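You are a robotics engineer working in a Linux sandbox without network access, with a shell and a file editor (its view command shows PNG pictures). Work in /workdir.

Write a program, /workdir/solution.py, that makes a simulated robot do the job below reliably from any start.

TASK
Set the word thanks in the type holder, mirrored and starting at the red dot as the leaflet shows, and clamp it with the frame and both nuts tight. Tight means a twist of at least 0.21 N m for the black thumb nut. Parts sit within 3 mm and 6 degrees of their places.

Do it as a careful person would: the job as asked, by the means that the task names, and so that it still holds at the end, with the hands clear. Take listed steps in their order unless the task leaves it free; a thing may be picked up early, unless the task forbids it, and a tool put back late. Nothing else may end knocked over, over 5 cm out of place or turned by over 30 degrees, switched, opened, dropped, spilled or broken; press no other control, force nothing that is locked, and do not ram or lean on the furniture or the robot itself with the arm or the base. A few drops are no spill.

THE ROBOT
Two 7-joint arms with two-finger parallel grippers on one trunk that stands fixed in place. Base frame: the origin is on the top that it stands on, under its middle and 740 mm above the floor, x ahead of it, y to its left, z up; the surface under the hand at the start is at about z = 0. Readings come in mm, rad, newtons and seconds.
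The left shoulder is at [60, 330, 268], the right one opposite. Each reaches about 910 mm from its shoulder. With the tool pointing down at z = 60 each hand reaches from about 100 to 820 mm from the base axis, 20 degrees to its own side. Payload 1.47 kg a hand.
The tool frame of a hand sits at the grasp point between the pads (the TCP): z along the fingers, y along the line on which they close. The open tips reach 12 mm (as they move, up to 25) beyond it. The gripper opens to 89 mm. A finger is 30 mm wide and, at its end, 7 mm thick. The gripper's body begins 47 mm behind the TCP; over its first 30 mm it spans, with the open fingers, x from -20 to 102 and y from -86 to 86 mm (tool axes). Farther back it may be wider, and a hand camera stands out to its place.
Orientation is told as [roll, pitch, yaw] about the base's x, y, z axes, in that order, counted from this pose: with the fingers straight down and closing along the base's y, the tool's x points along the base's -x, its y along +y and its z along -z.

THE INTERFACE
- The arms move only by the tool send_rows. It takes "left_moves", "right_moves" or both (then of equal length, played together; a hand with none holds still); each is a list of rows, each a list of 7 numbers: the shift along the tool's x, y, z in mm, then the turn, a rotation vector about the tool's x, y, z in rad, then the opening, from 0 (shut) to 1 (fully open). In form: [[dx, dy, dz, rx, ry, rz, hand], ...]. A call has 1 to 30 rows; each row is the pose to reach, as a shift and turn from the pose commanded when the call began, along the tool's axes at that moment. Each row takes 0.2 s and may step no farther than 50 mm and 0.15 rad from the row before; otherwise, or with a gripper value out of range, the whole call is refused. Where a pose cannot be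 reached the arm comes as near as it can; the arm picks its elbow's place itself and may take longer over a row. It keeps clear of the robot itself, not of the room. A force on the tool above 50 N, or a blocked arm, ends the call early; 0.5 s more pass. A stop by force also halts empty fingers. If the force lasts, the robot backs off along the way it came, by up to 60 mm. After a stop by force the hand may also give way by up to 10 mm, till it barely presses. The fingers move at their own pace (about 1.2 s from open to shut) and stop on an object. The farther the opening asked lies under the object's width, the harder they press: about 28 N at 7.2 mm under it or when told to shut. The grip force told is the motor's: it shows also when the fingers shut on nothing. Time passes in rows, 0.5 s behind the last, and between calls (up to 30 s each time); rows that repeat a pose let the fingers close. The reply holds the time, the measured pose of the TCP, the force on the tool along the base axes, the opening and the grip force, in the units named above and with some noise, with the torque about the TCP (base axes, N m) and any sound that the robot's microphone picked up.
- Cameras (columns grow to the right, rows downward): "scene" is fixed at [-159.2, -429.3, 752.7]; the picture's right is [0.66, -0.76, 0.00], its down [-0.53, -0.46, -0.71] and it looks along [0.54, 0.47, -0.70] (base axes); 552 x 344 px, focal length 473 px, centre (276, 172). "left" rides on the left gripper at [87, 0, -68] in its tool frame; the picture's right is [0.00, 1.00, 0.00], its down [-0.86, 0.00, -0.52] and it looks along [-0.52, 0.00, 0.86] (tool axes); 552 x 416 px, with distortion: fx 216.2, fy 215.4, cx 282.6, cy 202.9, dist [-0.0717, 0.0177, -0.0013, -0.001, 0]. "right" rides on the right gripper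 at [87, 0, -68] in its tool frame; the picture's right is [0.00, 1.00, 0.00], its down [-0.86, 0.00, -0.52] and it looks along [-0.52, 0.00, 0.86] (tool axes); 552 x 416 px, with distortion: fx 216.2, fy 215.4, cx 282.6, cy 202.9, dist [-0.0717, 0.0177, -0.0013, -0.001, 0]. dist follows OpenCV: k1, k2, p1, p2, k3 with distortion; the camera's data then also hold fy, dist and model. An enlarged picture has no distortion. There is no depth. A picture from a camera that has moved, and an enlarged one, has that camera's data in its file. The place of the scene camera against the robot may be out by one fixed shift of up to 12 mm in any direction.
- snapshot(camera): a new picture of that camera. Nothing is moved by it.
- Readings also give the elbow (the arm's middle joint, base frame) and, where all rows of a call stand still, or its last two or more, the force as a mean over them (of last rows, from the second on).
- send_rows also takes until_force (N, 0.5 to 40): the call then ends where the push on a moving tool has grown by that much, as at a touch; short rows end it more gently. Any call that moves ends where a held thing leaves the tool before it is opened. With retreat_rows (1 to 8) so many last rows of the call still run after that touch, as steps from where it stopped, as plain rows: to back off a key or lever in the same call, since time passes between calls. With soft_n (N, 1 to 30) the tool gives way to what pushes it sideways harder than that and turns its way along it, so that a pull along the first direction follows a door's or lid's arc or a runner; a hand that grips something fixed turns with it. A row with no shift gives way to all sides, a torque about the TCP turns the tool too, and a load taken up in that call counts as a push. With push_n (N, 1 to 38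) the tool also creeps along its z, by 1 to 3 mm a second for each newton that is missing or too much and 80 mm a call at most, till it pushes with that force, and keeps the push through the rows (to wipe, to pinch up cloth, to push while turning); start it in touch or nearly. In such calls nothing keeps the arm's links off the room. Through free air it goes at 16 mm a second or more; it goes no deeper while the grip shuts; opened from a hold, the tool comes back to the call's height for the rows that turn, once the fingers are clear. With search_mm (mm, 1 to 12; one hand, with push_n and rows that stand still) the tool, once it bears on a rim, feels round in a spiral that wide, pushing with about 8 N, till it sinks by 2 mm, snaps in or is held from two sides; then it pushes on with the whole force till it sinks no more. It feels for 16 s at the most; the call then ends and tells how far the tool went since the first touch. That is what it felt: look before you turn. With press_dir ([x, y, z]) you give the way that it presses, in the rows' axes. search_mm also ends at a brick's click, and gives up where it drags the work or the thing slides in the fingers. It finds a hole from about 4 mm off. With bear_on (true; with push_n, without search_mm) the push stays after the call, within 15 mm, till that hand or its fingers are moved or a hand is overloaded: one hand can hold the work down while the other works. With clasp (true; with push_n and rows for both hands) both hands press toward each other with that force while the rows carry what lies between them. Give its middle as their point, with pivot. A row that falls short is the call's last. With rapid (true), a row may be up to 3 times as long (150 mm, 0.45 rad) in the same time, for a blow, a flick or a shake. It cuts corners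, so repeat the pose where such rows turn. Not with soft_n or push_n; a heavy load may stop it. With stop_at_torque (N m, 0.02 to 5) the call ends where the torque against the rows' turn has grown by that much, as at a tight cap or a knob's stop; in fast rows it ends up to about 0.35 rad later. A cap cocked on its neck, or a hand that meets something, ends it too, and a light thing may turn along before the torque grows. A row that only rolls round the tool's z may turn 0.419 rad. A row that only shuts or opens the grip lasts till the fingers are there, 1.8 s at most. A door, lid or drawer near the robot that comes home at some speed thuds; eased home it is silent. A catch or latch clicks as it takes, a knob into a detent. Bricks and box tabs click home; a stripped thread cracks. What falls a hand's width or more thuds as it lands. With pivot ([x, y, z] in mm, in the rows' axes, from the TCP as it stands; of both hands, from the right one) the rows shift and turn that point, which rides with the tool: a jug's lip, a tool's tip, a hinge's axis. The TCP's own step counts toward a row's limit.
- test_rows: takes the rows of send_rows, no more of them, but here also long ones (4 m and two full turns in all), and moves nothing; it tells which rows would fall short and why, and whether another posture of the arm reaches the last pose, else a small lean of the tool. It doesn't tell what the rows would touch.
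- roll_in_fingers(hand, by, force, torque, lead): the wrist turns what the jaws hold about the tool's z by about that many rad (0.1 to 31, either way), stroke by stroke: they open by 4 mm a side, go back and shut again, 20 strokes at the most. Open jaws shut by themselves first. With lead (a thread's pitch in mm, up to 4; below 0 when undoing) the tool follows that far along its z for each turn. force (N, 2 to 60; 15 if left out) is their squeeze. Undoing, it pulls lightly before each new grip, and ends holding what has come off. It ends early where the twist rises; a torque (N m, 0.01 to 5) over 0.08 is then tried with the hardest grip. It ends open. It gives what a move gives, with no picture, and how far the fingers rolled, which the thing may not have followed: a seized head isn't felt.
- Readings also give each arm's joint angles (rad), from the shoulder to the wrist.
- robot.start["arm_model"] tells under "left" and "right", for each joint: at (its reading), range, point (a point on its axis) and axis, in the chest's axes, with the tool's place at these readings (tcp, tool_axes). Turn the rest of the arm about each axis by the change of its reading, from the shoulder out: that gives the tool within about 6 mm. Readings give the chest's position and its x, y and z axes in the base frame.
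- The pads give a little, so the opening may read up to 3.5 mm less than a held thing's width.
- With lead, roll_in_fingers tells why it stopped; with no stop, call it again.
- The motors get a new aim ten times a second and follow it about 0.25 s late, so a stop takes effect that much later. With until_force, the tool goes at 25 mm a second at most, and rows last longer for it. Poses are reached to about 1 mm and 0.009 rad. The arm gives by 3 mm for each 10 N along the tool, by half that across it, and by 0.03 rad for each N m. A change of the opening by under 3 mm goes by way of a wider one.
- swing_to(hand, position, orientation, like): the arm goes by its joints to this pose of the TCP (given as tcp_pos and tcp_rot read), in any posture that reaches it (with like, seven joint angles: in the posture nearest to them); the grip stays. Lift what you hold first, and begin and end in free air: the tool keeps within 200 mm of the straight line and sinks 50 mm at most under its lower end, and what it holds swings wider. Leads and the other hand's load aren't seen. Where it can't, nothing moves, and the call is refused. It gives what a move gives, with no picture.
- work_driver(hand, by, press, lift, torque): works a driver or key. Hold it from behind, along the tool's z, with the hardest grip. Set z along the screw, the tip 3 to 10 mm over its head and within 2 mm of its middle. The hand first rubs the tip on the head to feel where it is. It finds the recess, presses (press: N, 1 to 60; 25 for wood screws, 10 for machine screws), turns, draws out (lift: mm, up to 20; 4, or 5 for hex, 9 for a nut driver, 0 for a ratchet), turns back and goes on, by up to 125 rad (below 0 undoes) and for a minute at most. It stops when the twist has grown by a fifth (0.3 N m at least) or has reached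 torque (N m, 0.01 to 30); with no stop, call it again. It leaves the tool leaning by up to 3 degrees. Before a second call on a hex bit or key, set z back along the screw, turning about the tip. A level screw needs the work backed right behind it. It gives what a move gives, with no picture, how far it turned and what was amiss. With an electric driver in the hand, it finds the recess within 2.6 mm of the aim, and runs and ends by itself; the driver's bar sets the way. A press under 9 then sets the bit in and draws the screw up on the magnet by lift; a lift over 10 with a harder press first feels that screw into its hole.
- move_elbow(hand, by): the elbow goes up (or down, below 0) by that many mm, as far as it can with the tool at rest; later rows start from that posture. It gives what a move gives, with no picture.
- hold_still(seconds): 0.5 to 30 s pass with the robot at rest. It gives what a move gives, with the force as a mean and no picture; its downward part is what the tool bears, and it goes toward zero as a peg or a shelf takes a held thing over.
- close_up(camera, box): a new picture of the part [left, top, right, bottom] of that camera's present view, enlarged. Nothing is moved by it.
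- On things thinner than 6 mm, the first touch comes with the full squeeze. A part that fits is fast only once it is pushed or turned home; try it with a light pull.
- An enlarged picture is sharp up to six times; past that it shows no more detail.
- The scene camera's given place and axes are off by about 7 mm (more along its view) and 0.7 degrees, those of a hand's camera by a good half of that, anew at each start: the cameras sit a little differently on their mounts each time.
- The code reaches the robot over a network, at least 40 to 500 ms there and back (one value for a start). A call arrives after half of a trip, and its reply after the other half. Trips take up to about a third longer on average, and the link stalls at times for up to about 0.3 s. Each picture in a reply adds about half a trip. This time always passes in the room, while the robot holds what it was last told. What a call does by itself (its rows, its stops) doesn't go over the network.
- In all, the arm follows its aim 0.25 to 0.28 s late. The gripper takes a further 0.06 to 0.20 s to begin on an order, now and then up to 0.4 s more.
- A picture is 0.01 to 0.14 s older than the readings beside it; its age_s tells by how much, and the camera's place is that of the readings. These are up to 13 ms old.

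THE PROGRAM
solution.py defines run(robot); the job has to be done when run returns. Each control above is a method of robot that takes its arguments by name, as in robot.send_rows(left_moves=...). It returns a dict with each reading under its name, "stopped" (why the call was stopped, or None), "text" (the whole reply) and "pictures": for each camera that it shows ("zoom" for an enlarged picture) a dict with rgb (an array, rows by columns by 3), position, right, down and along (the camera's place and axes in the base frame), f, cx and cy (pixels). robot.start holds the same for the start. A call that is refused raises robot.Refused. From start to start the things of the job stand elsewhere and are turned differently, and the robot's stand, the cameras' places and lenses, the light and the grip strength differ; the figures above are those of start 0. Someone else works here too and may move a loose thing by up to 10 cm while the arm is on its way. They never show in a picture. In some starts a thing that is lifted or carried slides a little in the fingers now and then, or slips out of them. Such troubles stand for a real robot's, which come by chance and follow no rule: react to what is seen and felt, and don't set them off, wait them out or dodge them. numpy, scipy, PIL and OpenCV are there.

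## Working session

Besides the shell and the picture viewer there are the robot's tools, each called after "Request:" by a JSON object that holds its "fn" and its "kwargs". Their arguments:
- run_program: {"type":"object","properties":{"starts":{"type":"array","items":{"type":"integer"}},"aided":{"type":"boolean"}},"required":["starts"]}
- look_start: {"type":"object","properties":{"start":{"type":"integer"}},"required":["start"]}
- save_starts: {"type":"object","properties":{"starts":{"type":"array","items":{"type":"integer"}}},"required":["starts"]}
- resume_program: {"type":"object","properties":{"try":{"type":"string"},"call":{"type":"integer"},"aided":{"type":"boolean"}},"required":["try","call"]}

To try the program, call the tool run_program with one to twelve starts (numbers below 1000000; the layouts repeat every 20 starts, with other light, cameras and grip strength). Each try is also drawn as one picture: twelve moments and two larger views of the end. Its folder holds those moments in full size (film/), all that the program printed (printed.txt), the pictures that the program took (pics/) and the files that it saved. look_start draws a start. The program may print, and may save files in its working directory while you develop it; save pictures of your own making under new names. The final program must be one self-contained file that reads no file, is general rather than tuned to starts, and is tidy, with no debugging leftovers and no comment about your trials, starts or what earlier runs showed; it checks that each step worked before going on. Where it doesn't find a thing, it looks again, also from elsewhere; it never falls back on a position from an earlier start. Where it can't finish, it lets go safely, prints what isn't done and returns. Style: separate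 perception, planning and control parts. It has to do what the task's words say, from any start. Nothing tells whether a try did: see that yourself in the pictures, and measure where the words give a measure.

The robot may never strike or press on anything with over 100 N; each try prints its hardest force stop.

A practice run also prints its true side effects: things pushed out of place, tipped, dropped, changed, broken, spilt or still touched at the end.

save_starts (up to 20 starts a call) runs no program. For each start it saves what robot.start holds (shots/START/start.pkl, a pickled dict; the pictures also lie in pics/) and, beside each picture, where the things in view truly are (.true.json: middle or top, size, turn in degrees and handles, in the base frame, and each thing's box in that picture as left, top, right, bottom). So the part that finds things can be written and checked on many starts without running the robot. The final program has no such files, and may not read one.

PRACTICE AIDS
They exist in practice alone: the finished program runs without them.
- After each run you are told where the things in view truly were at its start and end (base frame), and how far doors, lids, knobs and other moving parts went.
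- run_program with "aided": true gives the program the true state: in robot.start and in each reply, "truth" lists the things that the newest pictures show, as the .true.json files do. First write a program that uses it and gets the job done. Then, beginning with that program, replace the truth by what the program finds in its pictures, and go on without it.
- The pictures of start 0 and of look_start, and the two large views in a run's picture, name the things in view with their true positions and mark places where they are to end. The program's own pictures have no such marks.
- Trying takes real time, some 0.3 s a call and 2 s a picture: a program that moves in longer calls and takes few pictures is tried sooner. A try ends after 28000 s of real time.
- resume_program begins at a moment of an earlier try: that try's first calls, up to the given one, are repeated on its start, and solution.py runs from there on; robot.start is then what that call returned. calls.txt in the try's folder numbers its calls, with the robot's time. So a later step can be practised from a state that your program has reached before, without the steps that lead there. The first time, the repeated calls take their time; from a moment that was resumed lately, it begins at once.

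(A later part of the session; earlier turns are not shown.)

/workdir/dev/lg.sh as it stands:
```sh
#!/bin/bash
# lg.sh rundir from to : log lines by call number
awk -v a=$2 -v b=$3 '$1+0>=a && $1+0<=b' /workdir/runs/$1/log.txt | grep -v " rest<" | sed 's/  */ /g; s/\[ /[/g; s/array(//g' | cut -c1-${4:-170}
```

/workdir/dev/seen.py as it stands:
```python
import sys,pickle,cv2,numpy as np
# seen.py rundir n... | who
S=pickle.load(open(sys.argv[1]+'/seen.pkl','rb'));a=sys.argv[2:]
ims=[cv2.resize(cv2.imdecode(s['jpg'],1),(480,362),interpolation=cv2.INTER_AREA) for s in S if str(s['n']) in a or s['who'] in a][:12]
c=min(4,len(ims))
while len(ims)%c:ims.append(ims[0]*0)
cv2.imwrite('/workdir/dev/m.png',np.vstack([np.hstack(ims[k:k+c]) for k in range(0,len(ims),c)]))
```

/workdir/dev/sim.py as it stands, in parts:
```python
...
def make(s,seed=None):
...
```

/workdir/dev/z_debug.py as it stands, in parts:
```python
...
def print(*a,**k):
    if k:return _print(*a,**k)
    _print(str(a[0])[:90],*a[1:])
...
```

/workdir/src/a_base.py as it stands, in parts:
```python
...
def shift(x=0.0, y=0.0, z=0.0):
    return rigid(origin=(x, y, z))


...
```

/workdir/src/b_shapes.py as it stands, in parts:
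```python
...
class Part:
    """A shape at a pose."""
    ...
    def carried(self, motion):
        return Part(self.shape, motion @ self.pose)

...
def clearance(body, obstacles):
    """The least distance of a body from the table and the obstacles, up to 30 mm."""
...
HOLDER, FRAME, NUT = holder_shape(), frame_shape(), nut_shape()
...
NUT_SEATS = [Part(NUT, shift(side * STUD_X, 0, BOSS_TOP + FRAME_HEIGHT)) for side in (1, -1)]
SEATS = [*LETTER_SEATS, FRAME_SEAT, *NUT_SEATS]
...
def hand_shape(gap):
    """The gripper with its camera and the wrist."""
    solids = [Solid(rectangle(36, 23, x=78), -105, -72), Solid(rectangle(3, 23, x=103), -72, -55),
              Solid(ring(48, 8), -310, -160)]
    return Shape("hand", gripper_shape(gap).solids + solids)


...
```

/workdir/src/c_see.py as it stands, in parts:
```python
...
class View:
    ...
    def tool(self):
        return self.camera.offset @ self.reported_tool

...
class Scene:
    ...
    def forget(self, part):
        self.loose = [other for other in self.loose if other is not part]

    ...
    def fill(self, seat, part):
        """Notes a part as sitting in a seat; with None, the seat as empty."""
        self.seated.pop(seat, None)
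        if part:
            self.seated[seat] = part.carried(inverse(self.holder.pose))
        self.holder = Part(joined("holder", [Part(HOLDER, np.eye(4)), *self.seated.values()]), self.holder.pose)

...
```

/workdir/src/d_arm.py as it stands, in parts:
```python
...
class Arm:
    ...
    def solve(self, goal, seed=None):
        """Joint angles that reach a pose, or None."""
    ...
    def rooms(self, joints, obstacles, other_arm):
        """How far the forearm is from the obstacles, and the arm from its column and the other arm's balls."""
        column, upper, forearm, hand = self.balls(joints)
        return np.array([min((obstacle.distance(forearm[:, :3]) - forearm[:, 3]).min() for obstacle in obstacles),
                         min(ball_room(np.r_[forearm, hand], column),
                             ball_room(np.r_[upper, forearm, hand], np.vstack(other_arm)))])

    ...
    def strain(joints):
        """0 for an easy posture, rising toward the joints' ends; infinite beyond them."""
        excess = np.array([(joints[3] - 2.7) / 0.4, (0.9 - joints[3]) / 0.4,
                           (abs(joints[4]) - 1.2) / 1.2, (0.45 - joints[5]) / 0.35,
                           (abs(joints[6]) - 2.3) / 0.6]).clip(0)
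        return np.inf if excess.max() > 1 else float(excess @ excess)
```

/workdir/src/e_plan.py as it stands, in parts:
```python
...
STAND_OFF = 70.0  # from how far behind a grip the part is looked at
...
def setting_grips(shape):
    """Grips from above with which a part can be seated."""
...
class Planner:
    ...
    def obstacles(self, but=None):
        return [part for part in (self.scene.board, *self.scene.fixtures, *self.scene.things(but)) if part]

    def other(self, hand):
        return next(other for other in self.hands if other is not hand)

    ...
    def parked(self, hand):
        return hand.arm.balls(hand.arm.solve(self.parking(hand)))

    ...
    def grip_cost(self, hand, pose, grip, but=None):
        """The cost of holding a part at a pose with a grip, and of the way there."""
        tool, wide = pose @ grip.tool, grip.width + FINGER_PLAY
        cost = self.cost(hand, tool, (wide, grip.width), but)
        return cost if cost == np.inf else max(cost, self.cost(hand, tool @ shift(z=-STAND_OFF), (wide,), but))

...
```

```bash
cd /workdir/dev; cat > t_nut.py <<'E'
from sim import *
for s in map(int,sys.argv[1:]):
    j=make(s);sc,pl=j.scene,j.planner
    for seat in SEATS[:7]:
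        p=[p for p in sc.loose if p.shape is seat.shape]
        if p:sc.forget(p[0])
        sc.fill(seat,seat.carried(sc.holder.pose))
    sc.loose=[p for p in sc.loose if p.shape is NUT]
    for seat in NUT_SEATS:
        pose=sc.holder.pose@seat.pose;print(s,'stud',pose[:3,3])
        for h in j.hands:
            rows=[]
            for g in setting_grips(NUT)[1::3]:
                c=pl.grip_cost(h,pose,g);r=[]
                for tool in(pose@g.tool,pose@g.tool@shift(z=-STAND_OFF)):
                    q=h.arm.solve(tool);b=Part(hand_shape(37),tool)
                    r.append(None if q is None else (q[[3,5,6]],round(h.arm.strain(q),2),round(clearance(b,pl.obstacles()),1),round(clearance(b,sc.fixtures),1),h.arm.rooms(q,sc.fixtures,pl.parked(pl.other(h)))))
                rows.append((c,r))
            rows.sort(key=lambda r:(r[0],-(min(r[1][0][4]) if r[1][0] else -999)))
            for c,r in rows[:2]:print('  ',h.side,'%.2f'%c,*r)
E
python3 t_nut.py 13 5 | sed 's/array(//g; s/np.float64//g'
```

```text
13 stud [163.53 170.61  37.5 ]
   left inf ([ 3.2 ,  0.78, -1.29]), inf, (5.7), (30.0), [ -7.18, -12.99])) ([ 3.06,  1.14, -1.29]), 0.8, (30.0), (30.0), [17.31, 25.37]))
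   left inf ([ 3.2 ,  0.78, -0.77]), inf, (6.2), (30.0), [ -7.18, -12.99])) ([ 3.06,  1.14, -0.77]), 0.8, (30.0), (30.0), [17.31, 25.37]))
   right inf ([2.07, 0.71, 2.08]), 0.0, (7.2), (30.0), [56.12,  6.18])) ([2.01, 0.89, 2.08]), 0.0, (30.0), (30.0), [53.48, -2.97]))
   right inf ([ 2.07,  0.71, -0.54]), 0.0, (7.2), (19.5), [56.11,  6.18])) ([ 2.01,  0.89, -0.54]), 0.0, (19.5), (19.5), [ 53.46, -38.73]))
13 stud [314.47  39.39  37.5 ]
   left 0.19 ([ 2.54,  0.58, -1.96]), 0.0, (6.2), (29.9), [ 95.88, 130.87])) ([ 2.48,  0.81, -1.96]), 0.0, (30.0), (30.0), [ 93.39, 139.98]))
   left 0.19 ([ 2.54,  0.58, -0.39]), 0.0, (7.2), (26.7), [ 95.88, 130.87])) ([ 2.48,  0.81, -0.39]), 0.0, (30.0), (30.0), [ 93.39, 139.99]))
   right 0.29 ([ 2.32,  0.63, -1.98]), 0.0, (7.2), (30.0), [110.65, 150.69])) ([ 2.26,  0.83, -1.98]), 0.0, (30.0), (30.0), [122.79, 150.69]))
   right 0.29 ([ 2.32,  0.63, -1.46]), 0.0, (7.2), (26.7), [110.65, 150.69])) ([ 2.26,  0.83, -1.46]), 0.0, (30.0), (30.0), [122.79, 133.7 ]))
5 stud [256.97 -26.14  39.67]
   left 0.29 ([ 2.51,  0.55, -1.42]), 0.0, (7.2), (30.0), [ 94.31, 136.26])) ([ 2.45,  0.77, -1.45]), 0.0, (30.0), (30.0), [ 97.77, 126.82]))
   left 0.29 ([ 2.51,  0.55, -0.9 ]), 0.0, (7.2), (30.0), [ 94.31, 135.37])) ([ 2.45,  0.77, -0.92]), 0.0, (30.0), (30.0), [ 97.77, 105.54]))
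   right 0.22 ([ 2.67,  0.52, -0.43]), 0.0, (7.2), (30.0), [ 76.31, 110.93])) ([ 2.61,  0.77, -0.45]), 0.0, (30.0), (30.0), [ 91.92, 122.12]))
   right 0.22 ([ 2.67,  0.52, -0.95]), 0.0, (6.2), (30.0), [ 76.3 , 110.93])) ([ 2.61,  0.77, -0.97]), 0.0, (30.0), (30.0), [ 91.92, 122.12]))
5 stud [ 155.69 -198.41   31.77]
   left inf ([1.98, 0.72, 3.07]), inf, (7.2), (30.0), [ 35.47, -28.84])) ([1.93, 0.89, 3.06]), inf, (30.0), (30.0), [ 36.47, -35.69]))
   left inf ([ 1.98,  0.72, -0.07]), 0.0, (7.2), (7.8), [ 35.47, -28.84])) ([ 1.93,  0.89, -0.08]), 0.0, (3.1), (3.1), [ 36.47, -36.83]))
   right inf ([3.34, 0.99, 1.61]), inf, (5.7), (30.0), [-32.02, -53.4 ])) ([3.17, 1.32, 1.63]), inf, (30.0), (30.0), [ 7.71, -6.78]))
   right inf ([3.34, 0.99, 1.09]), inf, (6.2), (30.0), [-32.02, -53.41])) ([3.17, 1.32, 1.11]), inf, (30.0), (30.0), [ 7.71, -6.78]))
```

```bash
cd /workdir; dev/lg.sh 025_start58 318 380 175 | grep -v "find_small\|trim"; dev/lg.sh 025_start58 395 446 220 | grep -v "find_small\|trim"
```

```text
319 SEE sees letter N 0.97 moved [-0.6 0.3 -0.6]
320 615 feel<reach_in l [230.2 -231.8 48.6] F [0. -0.8 -0.4] Tz -0.02 gap 31.5 0.2 
322 618 set_gap<pick l [230.2 -232. 48.8] F [0.3 -0.7 0.5] Tz -0.04 gap 22.2 27.6 
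323 619 follow<move l [230. -231.5 70.8] F [-0.4 -0.2 -1.5] Tz 0.04 gap 22.2 27.6 
324 626 follow<travel l [219.9 -48.8 106.9] F [0. 0.3 -0.9] Tz -0.01 gap 22.2 27.9 
326 SEE measure_load letter N 0.92 [-8.8 0.1 40.3 0. -0. -0. ] tilt 0.0 cpu 0.1 ('err', [0.2, -0.3, 0.5]))
327 SEE measure_holder holder 0.81 [0.3 -0.9 -0.1 -0. -0. 0. ] tilt 0.0 cpu 0.1 ('err', [0.4, -0.2, 0.9]))
328 629 follow<move l [220.2 -49.8 99.8] F [0. -0.5 -2.4] Tz 0.03 gap 22.2 27.8 
329 631 feel<seat_letter l [218.2 -49.1 70.7] F [0.3 1. -1.2] Tz 0.0 gap 22.2 28.1 
330 632 feel<seat_letter l [218.8 -46.1 71.8] F [-1.2 0.7 -1.4] Tz 0.01 gap 22.2 27.2 
332 636 feel<seat_letter l [219.5 -48. 60.9] F [-0.2 1.6 2.5] Tz 0.04 gap 22.2 27.6 
334 639 feel<seat_letter l [219.3 -45.3 60.8] F [-1.2 -1.9 -0.2] Tz -0.01 gap 22.2 28.2 
335 640 follow<move l [219.5 -45.3 60.8] F [-1.9 -1.3 1.1] Tz -0.01 gap 22.2 27.6 
336 TRUTH letter n type [220. -36. 37.] yaw 87.0 tilt 0
336 641 set_gap<release l [220.3 -46. 59.7] F [-0.6 -1.5 -0.2] Tz -0.03 gap 34.2 0.1 
337 642 follow<move l [220.7 -46. 130. ] F [-0.3 -0.7 -0.1] Tz -0.03 gap 34.2 0.1 
339 SEE sees_seated letter N 0.92 [-13.1 -0.4 12. -0. -0. 0.1] tilt 0.0 cpu 0.0 ('err', [0.2, -0.3, -0.1]))
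339 PLAN letter K [287.5 283.1 24.6] right cost 0.95 w 22.0 weak 0.00 tooltilt 0 None cpu 0.3
340 660 travel<park l [277.2 228.5 220. ] F [0. -0.2 0.1] Tz 0.0 gap 34.2 0.1 [-0. 2.7 1.6] 
341 662 travel<park l [257.1 448.9 235.3] F [0. 0.6 0.5] Tz -0.01 gap 34.2 0.0 [-0. 2.7 0.9] 
342 664 travel<park l [216.6 517.5 220. ] F [-0.9 -0.4 0.7] Tz 0.03 gap 34.2 0.1 [-0. 2.7 0.5] 
343 668 travel<approach r [300.4 -329.5 200.3] F [0.3 -0.1 0. ] Tz 0.02 gap 32.8 0.1 [0. 2.8 1.6] 
344 669 travel<approach r [277.5 -228.3 220. ] F [-0.3 -0.1 -0.2] Tz 0.01 gap 32.8 0.0 [-0. 2.7 1.6] 
345 672 travel<approach r [286.9 274.3 118. ] F [1.2 -0.2 0.6] Tz -0.01 gap 32.8 0.0 [0. 1.3 -0.2] 
347 SEE inspect letter K 0.97 [287.9 282.2 7.8 0. 0. 82.9] tilt 0.0 cpu 0.3 ('err', [-0.1, -0.8, -0.2]))
348 675 follow<move r [287.3 272.8 76.8] F [-0.5 0.4 0.9] Tz -0.01 gap 32.8 0.0 
350 SEE sees letter K 0.97 moved [0.2 0.7 0.5]
351 679 feel<reach_in r [286.8 273.6 48.2] F [-0.5 1.1 0. ] Tz 0.0 gap 32.8 0.0 
353 681 set_gap<pick r [286.8 273.6 48.3] F [0.5 -0.3 0.8] Tz 0.0 gap 22.1 28.1 
354 683 follow<move r [288. 273.8 70.8] F [-0.6 -0.4 -1.2] Tz 0.02 gap 22.1 27.5 
355 694 follow<travel r [303.1 -28.2 70.4] F [0.1 0.4 -1.4] Tz 0.0 gap 22.1 27.9 
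356 697 follow<travel r [218.4 -70.2 104.7] F [-0.8 0. -0.3] Tz -0.01 gap 22.1 27.8 
358 SEE measure_load letter K 0.96 [9.2 0.1 40.5 0.6 -0. -180. ] tilt 0.4 cpu 0.1 ('err', [-0. , 0.1, -0.5]))
359 SEE measure_holder holder 0.84 [0.6 0.2 0.2 -0.1 0. 0.2] tilt 0.1 cpu 0.2 ('err', [0.2, 0.4, 1.1]))
360 700 follow<move r [218. -71.1 99.4] F [0.7 -0.3 -0.2] Tz 0.0 gap 22.1 27.9 
361 702 feel<seat_letter r [217.7 -71.3 71.2] F [0.1 -0.6 -1.7] Tz 0.01 gap 22.1 27.6 
362 704 feel<seat_letter r [217.4 -67.3 71.3] F [0.1 0.1 -1.5] Tz 0.0 gap 22.1 27.6 
364 707 feel<seat_letter r [217.8 -66.2 60.4] F [-0.1 -0.2 -0.7] Tz 0.02 gap 22.1 27.7 
366 710 feel<seat_letter r [217.9 -66.1 60.4] F [-2.3 -1.3 1.8] Tz -0.02 gap 22.1 27.9 
367 711 follow<move r [218.1 -66. 60.4] F [-2.4 -1.7 0.5] Tz 0.01 gap 22.1 28.0 
368 TRUTH letter k type [219. -56. 37.] yaw 87.0 tilt 0
368 712 set_gap<release r [218.9 -65.4 60.2] F [0.4 0.8 0. ] Tz 0.02 gap 34.5 0.1 
369 714 follow<move r [218.4 -66.1 128.8] F [-0.8 0. 0. ] Tz -0.03 gap 34.5 0.0 
371 SEE sees_seated letter K 0.96 [-34. -0.2 12. 0. 0. -0. ] tilt 0.0 cpu 0.0 ('err', [-0.3, -0.5, 0.1]))
371 PLAN letter S [101.7 217. 17.6] left cost 3.39 w 35.2 weak 0.80 tooltilt 32 ([377.4, 191.2, 16.2]), 90) cpu 2.9
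372 729 travel<park r [300.1 -329.9 199.9] F [0.5 0.1 -0.8] Tz 0.0 gap 34.5 0.0 [0. 2.8 1.6] 
373 730 travel<park r [247.7 -487.7 220.3] F [-0.7 0.4 -0.2] Tz -0.01 gap 34.5 0.1 [-0. 2.7 1. ] 
374 732 set_gap<approach l [217. 517.4 220.4] F [0.2 -0.2 -0.4] Tz -0.01 gap 45.2 0.1 
375 740 follow<travel l [242.2 213.5 155.5] F [0. 0.3 -0.2] Tz 0.01 gap 45.2 0.1 
376 744 follow<travel l [110.9 162.1 96.2] F [0. 0.3 0.5] Tz 0.0 gap 45.2 0.0 
378 SEE inspect letter S 0.62 [113.9 235.8 9.1 117.3 13.8 -116.2] tilt 90.1 cpu 0.3 ('err', [0.7, -3.1, 1.1]))
378 SETBACK no hand can reach the letter S where it is
379 754 follow<move l [115.3 137.2 132.5] F [-0.1 0.6 -1.5] Tz 0.02 gap 45.2 0.0 
380 763 follow<travel l [289.2 199.5 300.3] F [0.4 0.5 -0.8] Tz 0.03 gap 45.2 0.1 
396 PLAN letter S [97.2 234.3 8.5] left cost 3.62 w 35.2 weak 0.81 tooltilt 38 ([335.1, 259.7, 16.2]), 90) cpu 7.3
397 792 travel<park r [300.2 -330.3 200. ] F [0. -0.2 0.2] Tz 0.01 gap 88.7 0.1 [0. 2.8 1.6] 
398 793 travel<park r [277.3 -431.6 199.9] F [0.8 0.1 -0.5] Tz -0.02 gap 88.7 0.0 [0. 2.8 1.6] 
399 795 travel<park r [247. -487.4 220.2] F [-0.5 0. -0.8] Tz 0.02 gap 88.7 0.0 [-0. 2.7 1. ] 
400 797 set_gap<approach l [289.2 199.2 300.2] F [0.1 0.7 -0.2] Tz 0.0 gap 45.4 0.1 
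401 803 follow<travel l [105.7 192.9 90. ] F [-0.2 -0.8 -0.6] Tz 0.05 gap 45.4 0.1 
403 SEE inspect letter S 0.79 [112.8 239.7 8.3 116.2 19.1 -117.6] tilt 89.3 cpu 0.5 ('err', [-0.3, 0.2, 0.5]))
404 806 follow<move l [102. 218.8 55.8] F [0.8 -0.2 -0.8] Tz 0.03 gap 45.4 0.2 
406 SEE sees letter S 0.77 moved [-0.1 0.9 -0.3]
407 810 feel<reach_in l [96. 234.8 33.5] F [0. 0.7 0.4] Tz 0.0 gap 45.4 0.1 
409 812 set_gap<pick l [96. 234.7 33.6] F [-0.1 -1.1 -0.3] Tz 0.01 gap 33.9 28.1 
410 814 follow<move l [106.3 206.9 79.1] F [-0.3 -0.2 -0.5] Tz 0.03 gap 33.9 28.5 
411 821 follow<travel l [320.3 251.4 64.5] F [-0.5 -0.1 -0.8] Tz 0.01 gap 33.9 27.9 
413 SEE measure_load letter S 0.90 [16.1 -17.1 19.3 47.3 95.9 -95.9] tilt 90.0 cpu 0.1 ('err', [-0.2, 0.7, 0.8]))
414 824 follow<move l [320. 251.4 64.2] F [0.5 0.1 -1.4] Tz -0.02 gap 33.9 27.5 
415 826 feel<put_down l [319.5 252.3 45.4] F [-0.1 0.3 -0.7] Tz 0.03 gap 33.9 27.7 
416 827 feel<put_down l [319.6 252.2 41.8] F [-0.1 -0.2 0.7] Tz 0.02 gap 33.9 28.3 stopped in row 6 (left hand): touch
417 TRUTH letter s type [320. 251. 16.] yaw -168.0 tilt 90
417 829 set_gap<release l [319.6 252.2 41.7] F [-0.4 0.3 0.3] Tz 0.0 gap 46.4 0.1 
418 830 follow<move l [341.5 214.3 97.4] F [-0.1 0.2 -0.1] Tz -0.02 gap 46.4 0.1 
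420 SEE inspect letter S 0.89 [334.3 260.8 16. 110.1 29.6 -110.6] tilt 89.8 cpu 0.3 ('err', [-0.4, 1.3, 0. ]))
420 PLAN letter S [319.6 252.3 16. ] right cost 2.48 w 22.0 weak 0.75 tooltilt 37 ([160.4, 171.2, 8. ]), 0) cpu 2.4
421 852 follow<travel l [295.2 277. 210.3] F [-0.9 0.2 -0.3] Tz 0.0 gap 46.4 0.0 
422 856 follow<travel l [216. 518.8 221.2] F [0.6 0.5 0.3] Tz 0.01 gap 46.4 0.0 
423 858 set_gap<approach r [247.3 -487.1 220.1] F [1. -0.7 0. ] Tz 0.01 gap 31.9 0.1 
424 871 follow<travel r [381.4 -113.5 229.6] F [0.3 -0.1 -0.5] Tz -0.01 gap 31.9 0.1 
425 876 follow<travel r [263.5 223.2 98.5] F [0.9 0. -0.9] Tz 0.0 gap 31.9 0.0 
427 SEE inspect letter S 0.82 [336.8 260.9 16.1 110.4 29.9 -110.1] tilt 90.1 cpu 0.3 ('err', [2.2, 1.3, 0. ]))
428 879 follow<move r [289.6 236.7 65.5] F [-0.4 0. -0.1] Tz 0.03 gap 31.9 0.1 
430 881 follow<move r [289.9 233.2 63.5] F [0.3 -0.4 -0.5] Tz 0.03 gap 31.9 0.2 
432 SEE sees letter S 0.57 moved [-1.5 -0.6 0.4]
433 885 feel<reach_in r [304.6 240.4 39.8] F [0. 0.2 -0.8] Tz 0.01 gap 31.9 0.0 
435 887 follow<move r [304.9 242. 41.4] F [0.2 1. 1.2] Tz 0.01 gap 31.9 0.1 
437 890 set_gap<pick r [304.9 241.9 41.2] F [0.7 0.9 0.4] Tz 0.0 gap 21.9 28.3 
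438 891 follow<move r [304.9 240.9 63.2] F [0.2 -0.2 -1.5] Tz 0.01 gap 21.9 28.3 
439 900 follow<travel r [183.4 144. 76. ] F [0.8 -0.6 -1.5] Tz 0.0 gap 21.9 28.2 the right forearm leant on something, up to 41 N | hardest press of base, trunk or arm so far: 41 N | stops so far: 1 | stopped in row 24 (
439 SETBACK the right hand's move ended early (stopped in row 24 (right hand): the arm was blocked (forearm on something outside); the commanded pose is now the measured one)
440 902 follow<move r [212.3 134.2 109.7] F [-0.7 0.5 -1.2] Tz -0.03 gap 21.9 28.0 hardest press of base, trunk or arm so far: 41 N | stops so far: 1
441 909 follow<travel r [161.8 121.2 72.2] F [-0.1 -0.1 -1.2] Tz 0.02 gap 21.9 27.8 the right forearm leant on something, up to 60 N | hardest press of base, trunk or arm so far: 59 N | stops so far: 2 | stopped in row 1
441 SETBACK the right hand's move ended early (stopped in row 13 (right hand): the arm was blocked (forearm on something outside); the commanded pose is now the measured one)
442 911 follow<move r [195.1 112.9 100.6] F [0. 0.6 -0.7] Tz 0.03 gap 21.9 28.2 hardest press of base, trunk or arm so far: 59 N | stops so far: 2
443 918 follow<travel r [163.4 132.8 71.3] F [-0.4 -0.6 -0.6] Tz 0.01 gap 21.9 28.4 the right forearm leant on something, up to 82 N | hardest press of base, trunk or arm so far: 80 N | stops so far: 3 | stopped in row 1
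443 SETBACK the right hand's move ended early (stopped in row 16 (right hand): the arm was blocked (forearm on something outside); the commanded pose is now the measured one)
444 920 follow<move r [196.5 121.3 100.5] F [0.7 0.4 -0.9] Tz -0.01 gap 21.9 27.7 hardest press of base, trunk or arm so far: 80 N | stops so far: 3
445 927 follow<travel r [178.8 152. 68.4] F [0.5 -0.9 -0.6] Tz 0.03 gap 21.9 27.6 the right forearm leant on something, up to 60 N | hardest press of base, trunk or arm so far: 80 N | stops so far: 4 | stopped in row 18 
445 SETBACK the right hand's move ended early (stopped in row 18 (right hand): the arm was blocked (forearm on something outside); the commanded pose is now the measured one)
```

```bash
cd /workdir; dev/lg.sh 025_start59 88 94 260; ls runs/025_start58; sed -n '438,446p' runs/025_start58/calls.txt | cut -c1-400; ls runs/025_start58/film
```

```text
89 SEE sees_seated letter T 0.95 [51.5 0.2 12. -0. -0. -0.3] tilt 0.0 cpu 0.0 ('err', [-0.1, -0.2, -0. ]))
89 PLAN letter H [111.5 -70. 21.7] right cost 1.85 w 24.0 weak 0.34 tooltilt 28 ([326.7, -169.6, 8. ]), 0) cpu 3.7
90 137 follow<travel r [139.1 -47.6 101.2] F [-0.5 -0.2 -0.4] Tz 0.0 gap 34.5 0.1 
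92 SEE inspect letter H 0.90 [109.5 -66.7 4.8 -11. -18.1 115.7] tilt 17.7 cpu 0.1 ('err', [-1.1, -0.1, 0. ]))
92 PLAN letter H [104.9 -69.1 21. ] left cost 1.97 w 24.0 weak 0.36 tooltilt 35 ([365.5, -108.8, 8. ]), 0) cpu 5.6
93 156 follow<travel r [259.8 -171.1 201.6] F [0.7 0.7 -0.6] Tz -0.03 gap 34.5 0.1 the right forearm leant on something, up to 41 N | hardest press of base, trunk or arm so far: 39 N | stops so far: 1 | stopped in row 23 (right hand): the arm was blocked (fore
93 SETBACK the right hand's move ended early (stopped in row 23 (right hand): the arm was blocked (forearm on something outside); the commanded pose is now the measured one)
94 159 travel<survey r [290.2 -159.9 300.1] F [-1.2 -0.4 0.7] Tz 0.01 gap 34.5 0.1 [0. 2.4 -0.9] hardest press of base, trunk or arm so far: 39 N | stops so far: 1
calls.txt
film
film.png
log.txt
pics
printed.txt
seen.pkl
solution.py
views.pkl
438 891.3 s send_rows
439 900.4 s send_rows
440 902.4 s send_rows
441 909.0 s send_rows
442 911.0 s send_rows
443 917.8 s send_rows
444 919.7 s send_rows
445 927.2 s send_rows
00_0s.png
01_28s.png
02_66s.png
03_96s.png
04_147s.png
05_207s.png
06_262s.png
07_371s.png
08_474s.png
09_598s.png
10_852s.png
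11_927s.png
```

View /workdir/runs/025_start58/film.png

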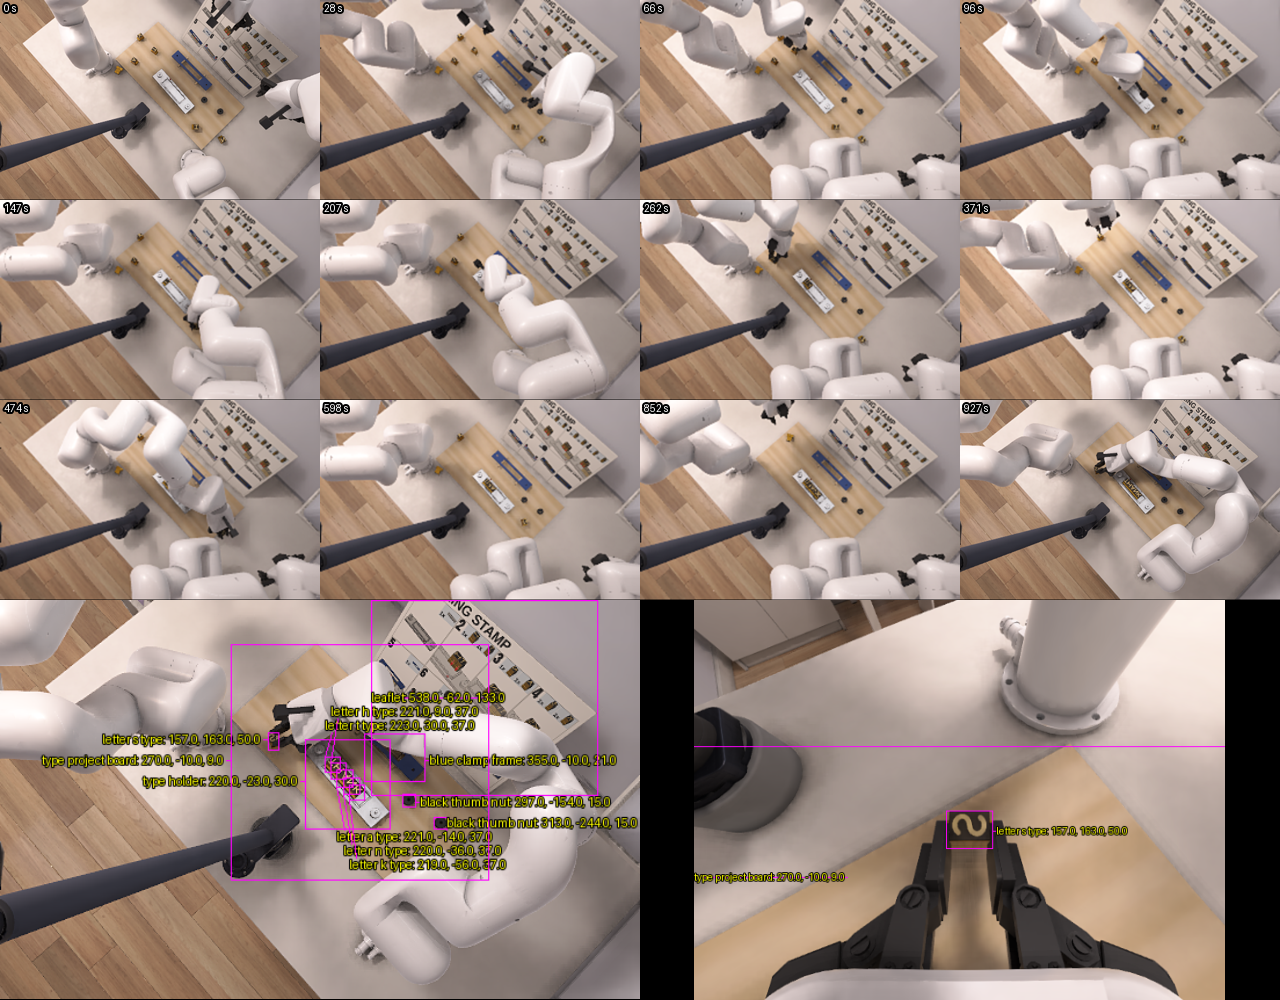

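```bash
cd /workdir; f(){ echo == $1; awk -v a=$2 -v b=$3 '$1+0>=a && $1+0<=b' runs/025_start$1/log.txt | grep -E "PLAN|SETBACK|SEE inspect|SEE measure_load|TRUTH|set_gap<pick|wipe" | sed 's/  */ /g; s/array(//g; s/\[ /[/g; s/letter //; s/ cpu [0-9.]*//' | cut -c1-135; }; f 46 60 125; f 54 85 275; f 55 255 400
```

```text
== 46
62 TRUTH t type [230. 114. 37.] yaw 105.0 tilt 0
65 PLAN H [144.4 -123.4 12.3] right cost 2.89 w 22.0 weak 0.71 tooltilt 39 ([411.8, -138.4, 8. ]), 0)
68 SETBACK no free way for the right hand
68 PLAN H [144.4 -123.4 12.3] right cost 3.41 w 22.0 weak 0.71 tooltilt 39 ([412.7, -218.4, 8. ]), 0)
68 SETBACK no free way for the right hand
68 PLAN H [144.4 -123.4 12.3] left cost 2.66 w 32.0 weak 0.23 tooltilt 1 ([408. , 238.6, 20. ]), 90)
74 SEE inspect H 0.93 [160.6 -126.5 12.4 -123.2 10.7 121.8] tilt 90.7 ('err', [-0.1, 0.3, 0.2]))
80 150 set_gap<pick l [150.3 -124.6 28.4] F [0.4 -0.7 0.6] Tz 0.02 gap 32.1 23.5 
85 SEE measure_load H 0.92 [10.9 0. 16. 0. 88.9 0. ] tilt 88.9 ('err', [0.7, 0.4, 1.1]))
89 TRUTH h type [408. 221. 20.] yaw 17.0 tilt 90
92 SEE inspect H 0.90 [407.8 238. 20.4 70.1 69.2 -68.7] tilt 90.6 ('err', [-0.2, 0. , 0.2]))
92 PLAN H [407.8 221. 20.2] left cost 2.12 w 22.0 weak 0.77 tooltilt 31 ([329.9, 40.8, 8. ]), 0)
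97 SEE inspect H 0.76 [407.4 239.4 20.3 69.7 69.8 -69.4] tilt 90.5 ('err', [-0.7, 1.4, 0.2]))
103 197 set_gap<pick l [407.8 195.2 40.3] F [-0.5 0.6 0.1] Tz 0.0 gap 22.0 24.3 
108 SEE measure_load H 0.96 [-27. -0. 38.5 90.1 -0. -155.8] tilt 60.1 ('err', [0.3, -0.1, 0.4]))
112 TRUTH h type [331. 41. 25.] yaw 90.0 tilt 0
115 SEE inspect H 0.94 [331.2 41.1 8. 0. 0. 89.7] tilt 0.0 ('err', [0.2, 0.1, -0. ]))
115 PLAN H [331.2 41.1 25. ] left cost 0.55 w 22.0 weak 0.00 tooltilt 0 None
118 SEE inspect H 0.94 [331.1 40.4 7.9 0. 0. 89.9] tilt 0.0 ('err', [0.1, -0.6, -0.1]))
124 240 set_gap<pick l [331.1 47.7 49.4] F [0.3 -0.1 0.4] Tz 0.01 gap 21.6 23.9 
== 54
92 157 set_gap<pick l [264.5 -259.8 49.6] F [-0.5 0.2 0.3] Tz 0.0 gap 22.1 22.1 
96 SEE measure_load H 0.72 [-8.1 0.3 50.8 -13.1 -0. 179.5] tilt 8.4
108 TRUTH h type [236. -134. 38.] yaw -57.0 tilt 5
111 PLAN T [202.2 192.7 9.7] left cost 2.53 w 32.0 weak 0.39 tooltilt 25 ([321.8, 114.6, 17. ]), 90)
115 SEE inspect S 0.92 [214.6 185.8 8.2 -108.1 32.6 108.3] tilt 89.9 ('err', [-0.6, 0.2, 0.3]))
121 213 set_gap<pick l [210.2 188.8 30.1] F [0.1 -0.2 -0.3] Tz 0.0 gap 31.9 22.1 
125 SEE measure_load S 0.86 [13.4 0.1 18.2 -0. 112.9 -0. ] tilt 112.9 ('err', [0.1, 1.2, -0.3]))
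129 TRUTH s type [321. 130. 16.] yaw -15.0 tilt 90
132 SEE inspect S 0.95 [321. 114.5 16.3 -69.5 69.4 69.5] tilt 90.2 ('err', [-0.1, 1.5, 0.2]))
132 PLAN S [320.9 131.5 16.2] left cost 2.17 w 22.0 weak 0.75 tooltilt 38 ([261.9, 11.5, 8. ]), 0)
137 SEE inspect S 0.88 [322. 111.8 16.2 -69.4 68.9 69.4] tilt 89.8 ('err', [1. , -1.2, 0.3]))
145 258 set_gap<pick l [321.3 148.5 40.4] F [-0.4 -0.1 -0.2] Tz 0.02 gap 21.9 21.9 
150 SEE measure_load S 0.96 [-13.6 0. 40.5 79.3 -0. -161.6] tilt 52.3 ('err', [0.2, 0.5, -0.6]))
154 TRUTH s type [262. 12. 25.] yaw -120.0 tilt 0
157 SEE inspect S 0.97 [262.2 12.3 7.9 0. 0. 60. ] tilt 0.0 ('err', [0.2, 0.3, -0.1]))
157 PLAN N [187. 130.5 11.3] right cost 2.44 w 32.0 weak 0.22 tooltilt 3 ([450.8, -313.6, 18.5]), 90)
163 TRUTH a type [155. 137. 11.] yaw 169.0 tilt 90
164 TRUTH a type [89. 145. 11.] yaw 165.0 tilt 90
165 SEE inspect A 0.14 [197. 165.1 13.1 65.6 74. -75.1] tilt 89.4
178 SEE inspect frame 0.92 [455.2 -109.7 17. -0.1 0.3 89.9] tilt 0.2 ('err', [0.2, 0.3, -1.5]))
196 PLAN A [87.3 144.9 11.2] right cost 2.36 w 32.0 weak 0.22 tooltilt 1 ([442.3, -345.3, 19.3]), 90)
198 SETBACK refused swing_to right [96.9 142.9 110. ] it found no way there; nothing moved
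198 SETBACK refused swing_to right [96.9 142.9 98.5] it found no way there; nothing moved
198 SETBACK no free way for the right hand
198 PLAN A [87.3 144.9 11.2] right cost 2.37 w 35.2 weak 0.11 tooltilt 1 ([450.8, -343. , 19.3]), 90)
200 SETBACK refused swing_to right [85.8 145.9 97.1] it found no way there; nothing moved
200 SETBACK no free way for the right hand
200 PLAN A [87.3 144.9 11.2] right cost 2.37 w 32.0 weak 0.22 tooltilt 1 ([450.8, -313.6, 19.3]), 90)
201 SETBACK refused swing_to right [96.9 142.9 110. ] it found no way there; nothing moved
201 SETBACK refused swing_to right [96.9 142.9 98.5] it found no way there; nothing moved
201 SETBACK no free way for the right hand
201 PLAN A [87.3 144.9 11.2] left cost 2.55 w 32.0 weak 0.38 tooltilt 37 ([321.8, 134.6, 19.3]), 90)
207 SEE inspect A 0.86 [103.1 141.3 11.2 -119.1 16. 119.1] tilt 90.0 ('err', [-2.3, 0.8, 0.2]))
217 433 set_gap<pick l [102.6 141.5 30.8] F [0. 0.4 0.1] Tz -0.01 gap 31.6 22.3 
221 SEE measure_load A 0.67 [19.7 1.1 10.5 -159.7 0. -83. ] tilt 125.1 ('err', [-1.9, -5.9, 0.4]))
225 TRUTH a type [323. 143. 19.] yaw 164.0 tilt 90
228 SEE inspect A 0.95 [322.4 127.7 19.2 -69.4 69.3 69.1] tilt 90.1 ('err', [-0.6, 1.7, 0.2]))
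228 PLAN A [322.4 144.7 19.2] left cost 2.06 w 22.0 weak 0.76 tooltilt 30 ([341.9, 71.6, 8. ]), 0)
233 SEE inspect A 0.96 [323.1 124.7 19.1 -69.3 -69.2 -69.4] tilt 89.9 ('err', [0.1, -1.3, 0.2]))
241 480 set_gap<pick l [323.7 166. 42.9] F [0.2 -0.2 -0.1] Tz -0.05 gap 22.1 21.7 
245 SEE measure_load A 0.96 [-23.6 0.1 40.7 -0. -60. 0. ] tilt 60.0 ('err', [0.7, -0. , -0.8]))
249 TRUTH a type [342. 72. 25.] yaw -120.0 tilt 0
252 SEE inspect A 0.97 [342.1 71.5 7.9 -0. -0. -120.3] tilt 0.0 ('err', [0.1, -0.5, -0.1]))
252 PLAN A [342.1 71.5 24.9] left cost 0.73 w 22.0 weak 0.00 tooltilt 0 None
256 SEE inspect A 0.96 [341.6 72.4 7.8 -0. -0. -120.1] tilt 0.0 ('err', [-0.4, 0.4, -0.2]))
266 531 set_gap<pick l [345.3 79.3 49.5] F [0.5 -0.4 0.3] Tz 0.0 gap 22.0 22.2 
267 SETBACK no free way for the left hand
268 SETBACK no free way for the left hand
268 SETBACK no free way for the left hand
268 SETBACK no free way for the left hand
268 SETBACK no free way for the left hand
== 55
256 PLAN K [377.8 290.7 24.4] left cost 0.39 w 22.0 weak 0.00 tooltilt 0 None
262 SEE inspect K 0.93 [376.4 290.8 7.6 0. 0. -63.1] tilt 0.0 ('err', [-0.6, 0.8, -0.4]))
268 438 set_gap<pick l [371.9 299.7 49.1] F [0.3 -0.3 -0.5] Tz 0.0 gap 21.9 27.8 
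272 SEE measure_load K 0.64 [10.1 -0. 41.4 -0.5 -0.1 180. ] tilt 0.3 ('err', [-0.6, 0.6, 0.4]))
282 TRUTH k type [279. 74. 37.] yaw -90.0 tilt 0
285 PLAN S [195.5 306.8 24.6] left cost 1.72 w 16.5 weak 0.36 tooltilt 38 ([370.1, 302.4, 8. ]), 0)
289 SEE inspect S 0.85 [204.4 306.5 25.5 76.4 -75.2 -64.1] tilt 99.1 ('err', [-7.4, 0.2, -2.2]))
289 PLAN S [187.6 306.2 22.8] left cost 3.19 w 35.2 weak 0.72 tooltilt 38 ([424.6, 250.7, 16.2]), 90)
293 SEE inspect S 0.69 [194.7 305.5 9.7 -6.8 9.2 92.3] tilt 10.2 ('err', [0.1, 2.5, 1.4]))
293 PLAN S [195.1 308.5 26.4] left cost 2.32 w 22.0 weak 0.45 tooltilt 35 ([329.9, 242.5, 8. ]), 0)
297 SEE inspect S 0.95 [194.6 308.5 7.7 0. 0. 91.4] tilt 0.0 ('err', [-0.4, 2.5, -0.3]))
297 PLAN S [194.6 308.5 24.7] left cost 1.71 w 16.5 weak 0.36 tooltilt 38 ([370.1, 302.4, 8. ]), 0)
301 SEE inspect S 0.82 [192.5 306. 7.8 0. 0. 91.5] tilt 0.0 ('err', [-2.5, -0. , -0.2]))
309 526 set_gap<pick l [199.3 306.4 41.1] F [0. -0.5 -0.5] Tz 0.02 gap 16.4 27.8 
313 SEE measure_load S 0.14 [6.1 0.9 37.9 11.2 11.2 89.5] tilt 14.2 ('err', [2.3, -4.8, 19. ]))
315 TRUTH s type [365. 311. 25.] yaw 6.0 tilt 0
318 SEE inspect S 0.74 [365.6 300. 22.7 -1. 141.4 108.7] tilt 104.9 ('err', [0.9, 5.4, -6.6]))
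318 PLAN S [365.9 316.4 18.4] left cost 2.55 w 16.5 weak 0.75 tooltilt 45 ([409.9, 242.2, 8. ]), 0)
322 SEE inspect S 0.80 [363.9 304.9 7.7 0. 0. 3.2] tilt 0.0 ('err', [-1.1, -6.1, -0.3]))
322 PLAN S [363.9 304.9 24.7] left cost 0.40 w 22.0 weak 0.00 tooltilt 0 None
326 SEE inspect S 0.97 [363.8 311.5 7.6 0. 0. 5.4] tilt 0.0 ('err', [-1.2, 0.5, -0.4]))
326 PLAN S [363.8 311.5 24.6] left cost 0.40 w 22.0 weak 0.00 tooltilt 0 None
329 SEE inspect S 0.97 [363.8 311.4 7.7 -0. -0. -174.7] tilt 0.0 ('err', [-1.2, 0.4, -0.3]))
335 570 set_gap<pick l [374.8 312.4 48.9] F [-0.7 -0.5 0.1] Tz 0.01 gap 21.7 28.3 
339 SEE measure_load S 0.82 [-10.5 -0. 40.8 0.5 -0. -180. ] tilt 0.3 ('err', [-0.8, -0.6, 0.5]))
349 TRUTH s type [279. 92. 37.] yaw 90.0 tilt 0
352 PLAN frame [405.2 40.2 20.4] left cost 0.80 w 44.0 weak 0.30 tooltilt 0 None
356 SEE inspect frame 0.94 [404.8 39.7 17.6 0.2 0. 89.9] tilt 0.2 ('err', [-0.2, -0.3, -0.9]))
362 609 set_gap<pick l [405. 39.4 43. ] F [0.2 -0.5 0. ] Tz 0.01 gap 44.0 28.5 
367 SEE measure_load frame 0.91 [0.5 -0.1 25. -0.2 -0. -180. ] tilt 0.1 ('err', [0.3, -0.3, -0.2]))
373 TRUTH blue clamp frame [279. 40. 35.] yaw 90.0 tilt 0
376 PLAN nut [378.1 -166.7 14.9] right cost 0.68 w 27.1 weak 0.00 tooltilt 0 None
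386 SEE inspect nut 0.88 [377.6 -165.3 8.2 0. 0. -2.4] tilt 0.0 ('err', [-0.4, -0.3, 0.2]))
392 671 set_gap<pick r [377.6 -165.4 37.2] F [0.1 0.2 0.5] Tz 0.01 gap 27.1 28.5 
396 SEE measure_load nut 0.86 [0.5 0.2 28. 1.4 -0. 180. ] tilt 0.9 ('err', [0.1, -0.2, 1.6]))
```

```bash
cd /workdir; python3 dev/seen.py runs/025_start55 289 293 301 313 318 322; dev/lg.sh 025_start54 264 275 200
```

```text
264 528 follow<move l [345. 79.3 49.4] F [0.5 0.7 -0.3] Tz -0.01 gap 33.8 0.0 
266 531 set_gap<pick l [345.3 79.3 49.5] F [0.5 -0.4 0.3] Tz 0.0 gap 22.0 22.2 
267 532 follow<move l [344.9 79.7 70.8] F [-0.4 -0.5 -2.3] Tz 0.0 gap 22.0 22.0 
267 SETBACK no free way for the left hand
268 536 follow<move l [346. 79.7 116.2] F [0.2 1. -1.2] Tz 0.03 gap 22.0 21.8 
268 SETBACK no free way for the left hand
268 SETBACK no free way for the left hand
268 SETBACK no free way for the left hand
268 SETBACK no free way for the left hand
269 546 feel<put_down l [344.5 78. 53.6] F [0.7 -0.4 -1.5] Tz 0.01 gap 22.0 21.7 
270 549 feel<put_down l [345. 79.5 49.7] F [-0.2 -0.5 -1. ] Tz -0.01 gap 22.0 22.1 stopped in row 7 (left hand): touch
271 550 set_gap<release l [345.9 79.5 49.6] F [-0.3 0.6 -0.4] Tz 0.0 gap 33.3 0.1 
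272 552 follow<move l [345.8 80. 119.7] F [-0.1 -0.9 -0.5] Tz -0.01 gap 33.3 0.1 
273 556 travel<survey l [190.1 169.9 315. ] F [0.3 1. -0.1] Tz 0.01 gap 33.3 0.2 [-0. 2.5 -2.2] 
274 558 travel<survey l [270.4 169.8 299.4] F [-1.1 -0.5 0.1] Tz 0.01 gap 33.3 0.0 [-0. 2.4 -2.4] 
275 560 set_gap<survey l [270. 170. 299.5] F [-0.2 0.3 -0.8] Tz 0.0 gap 89.0 0.0 
```

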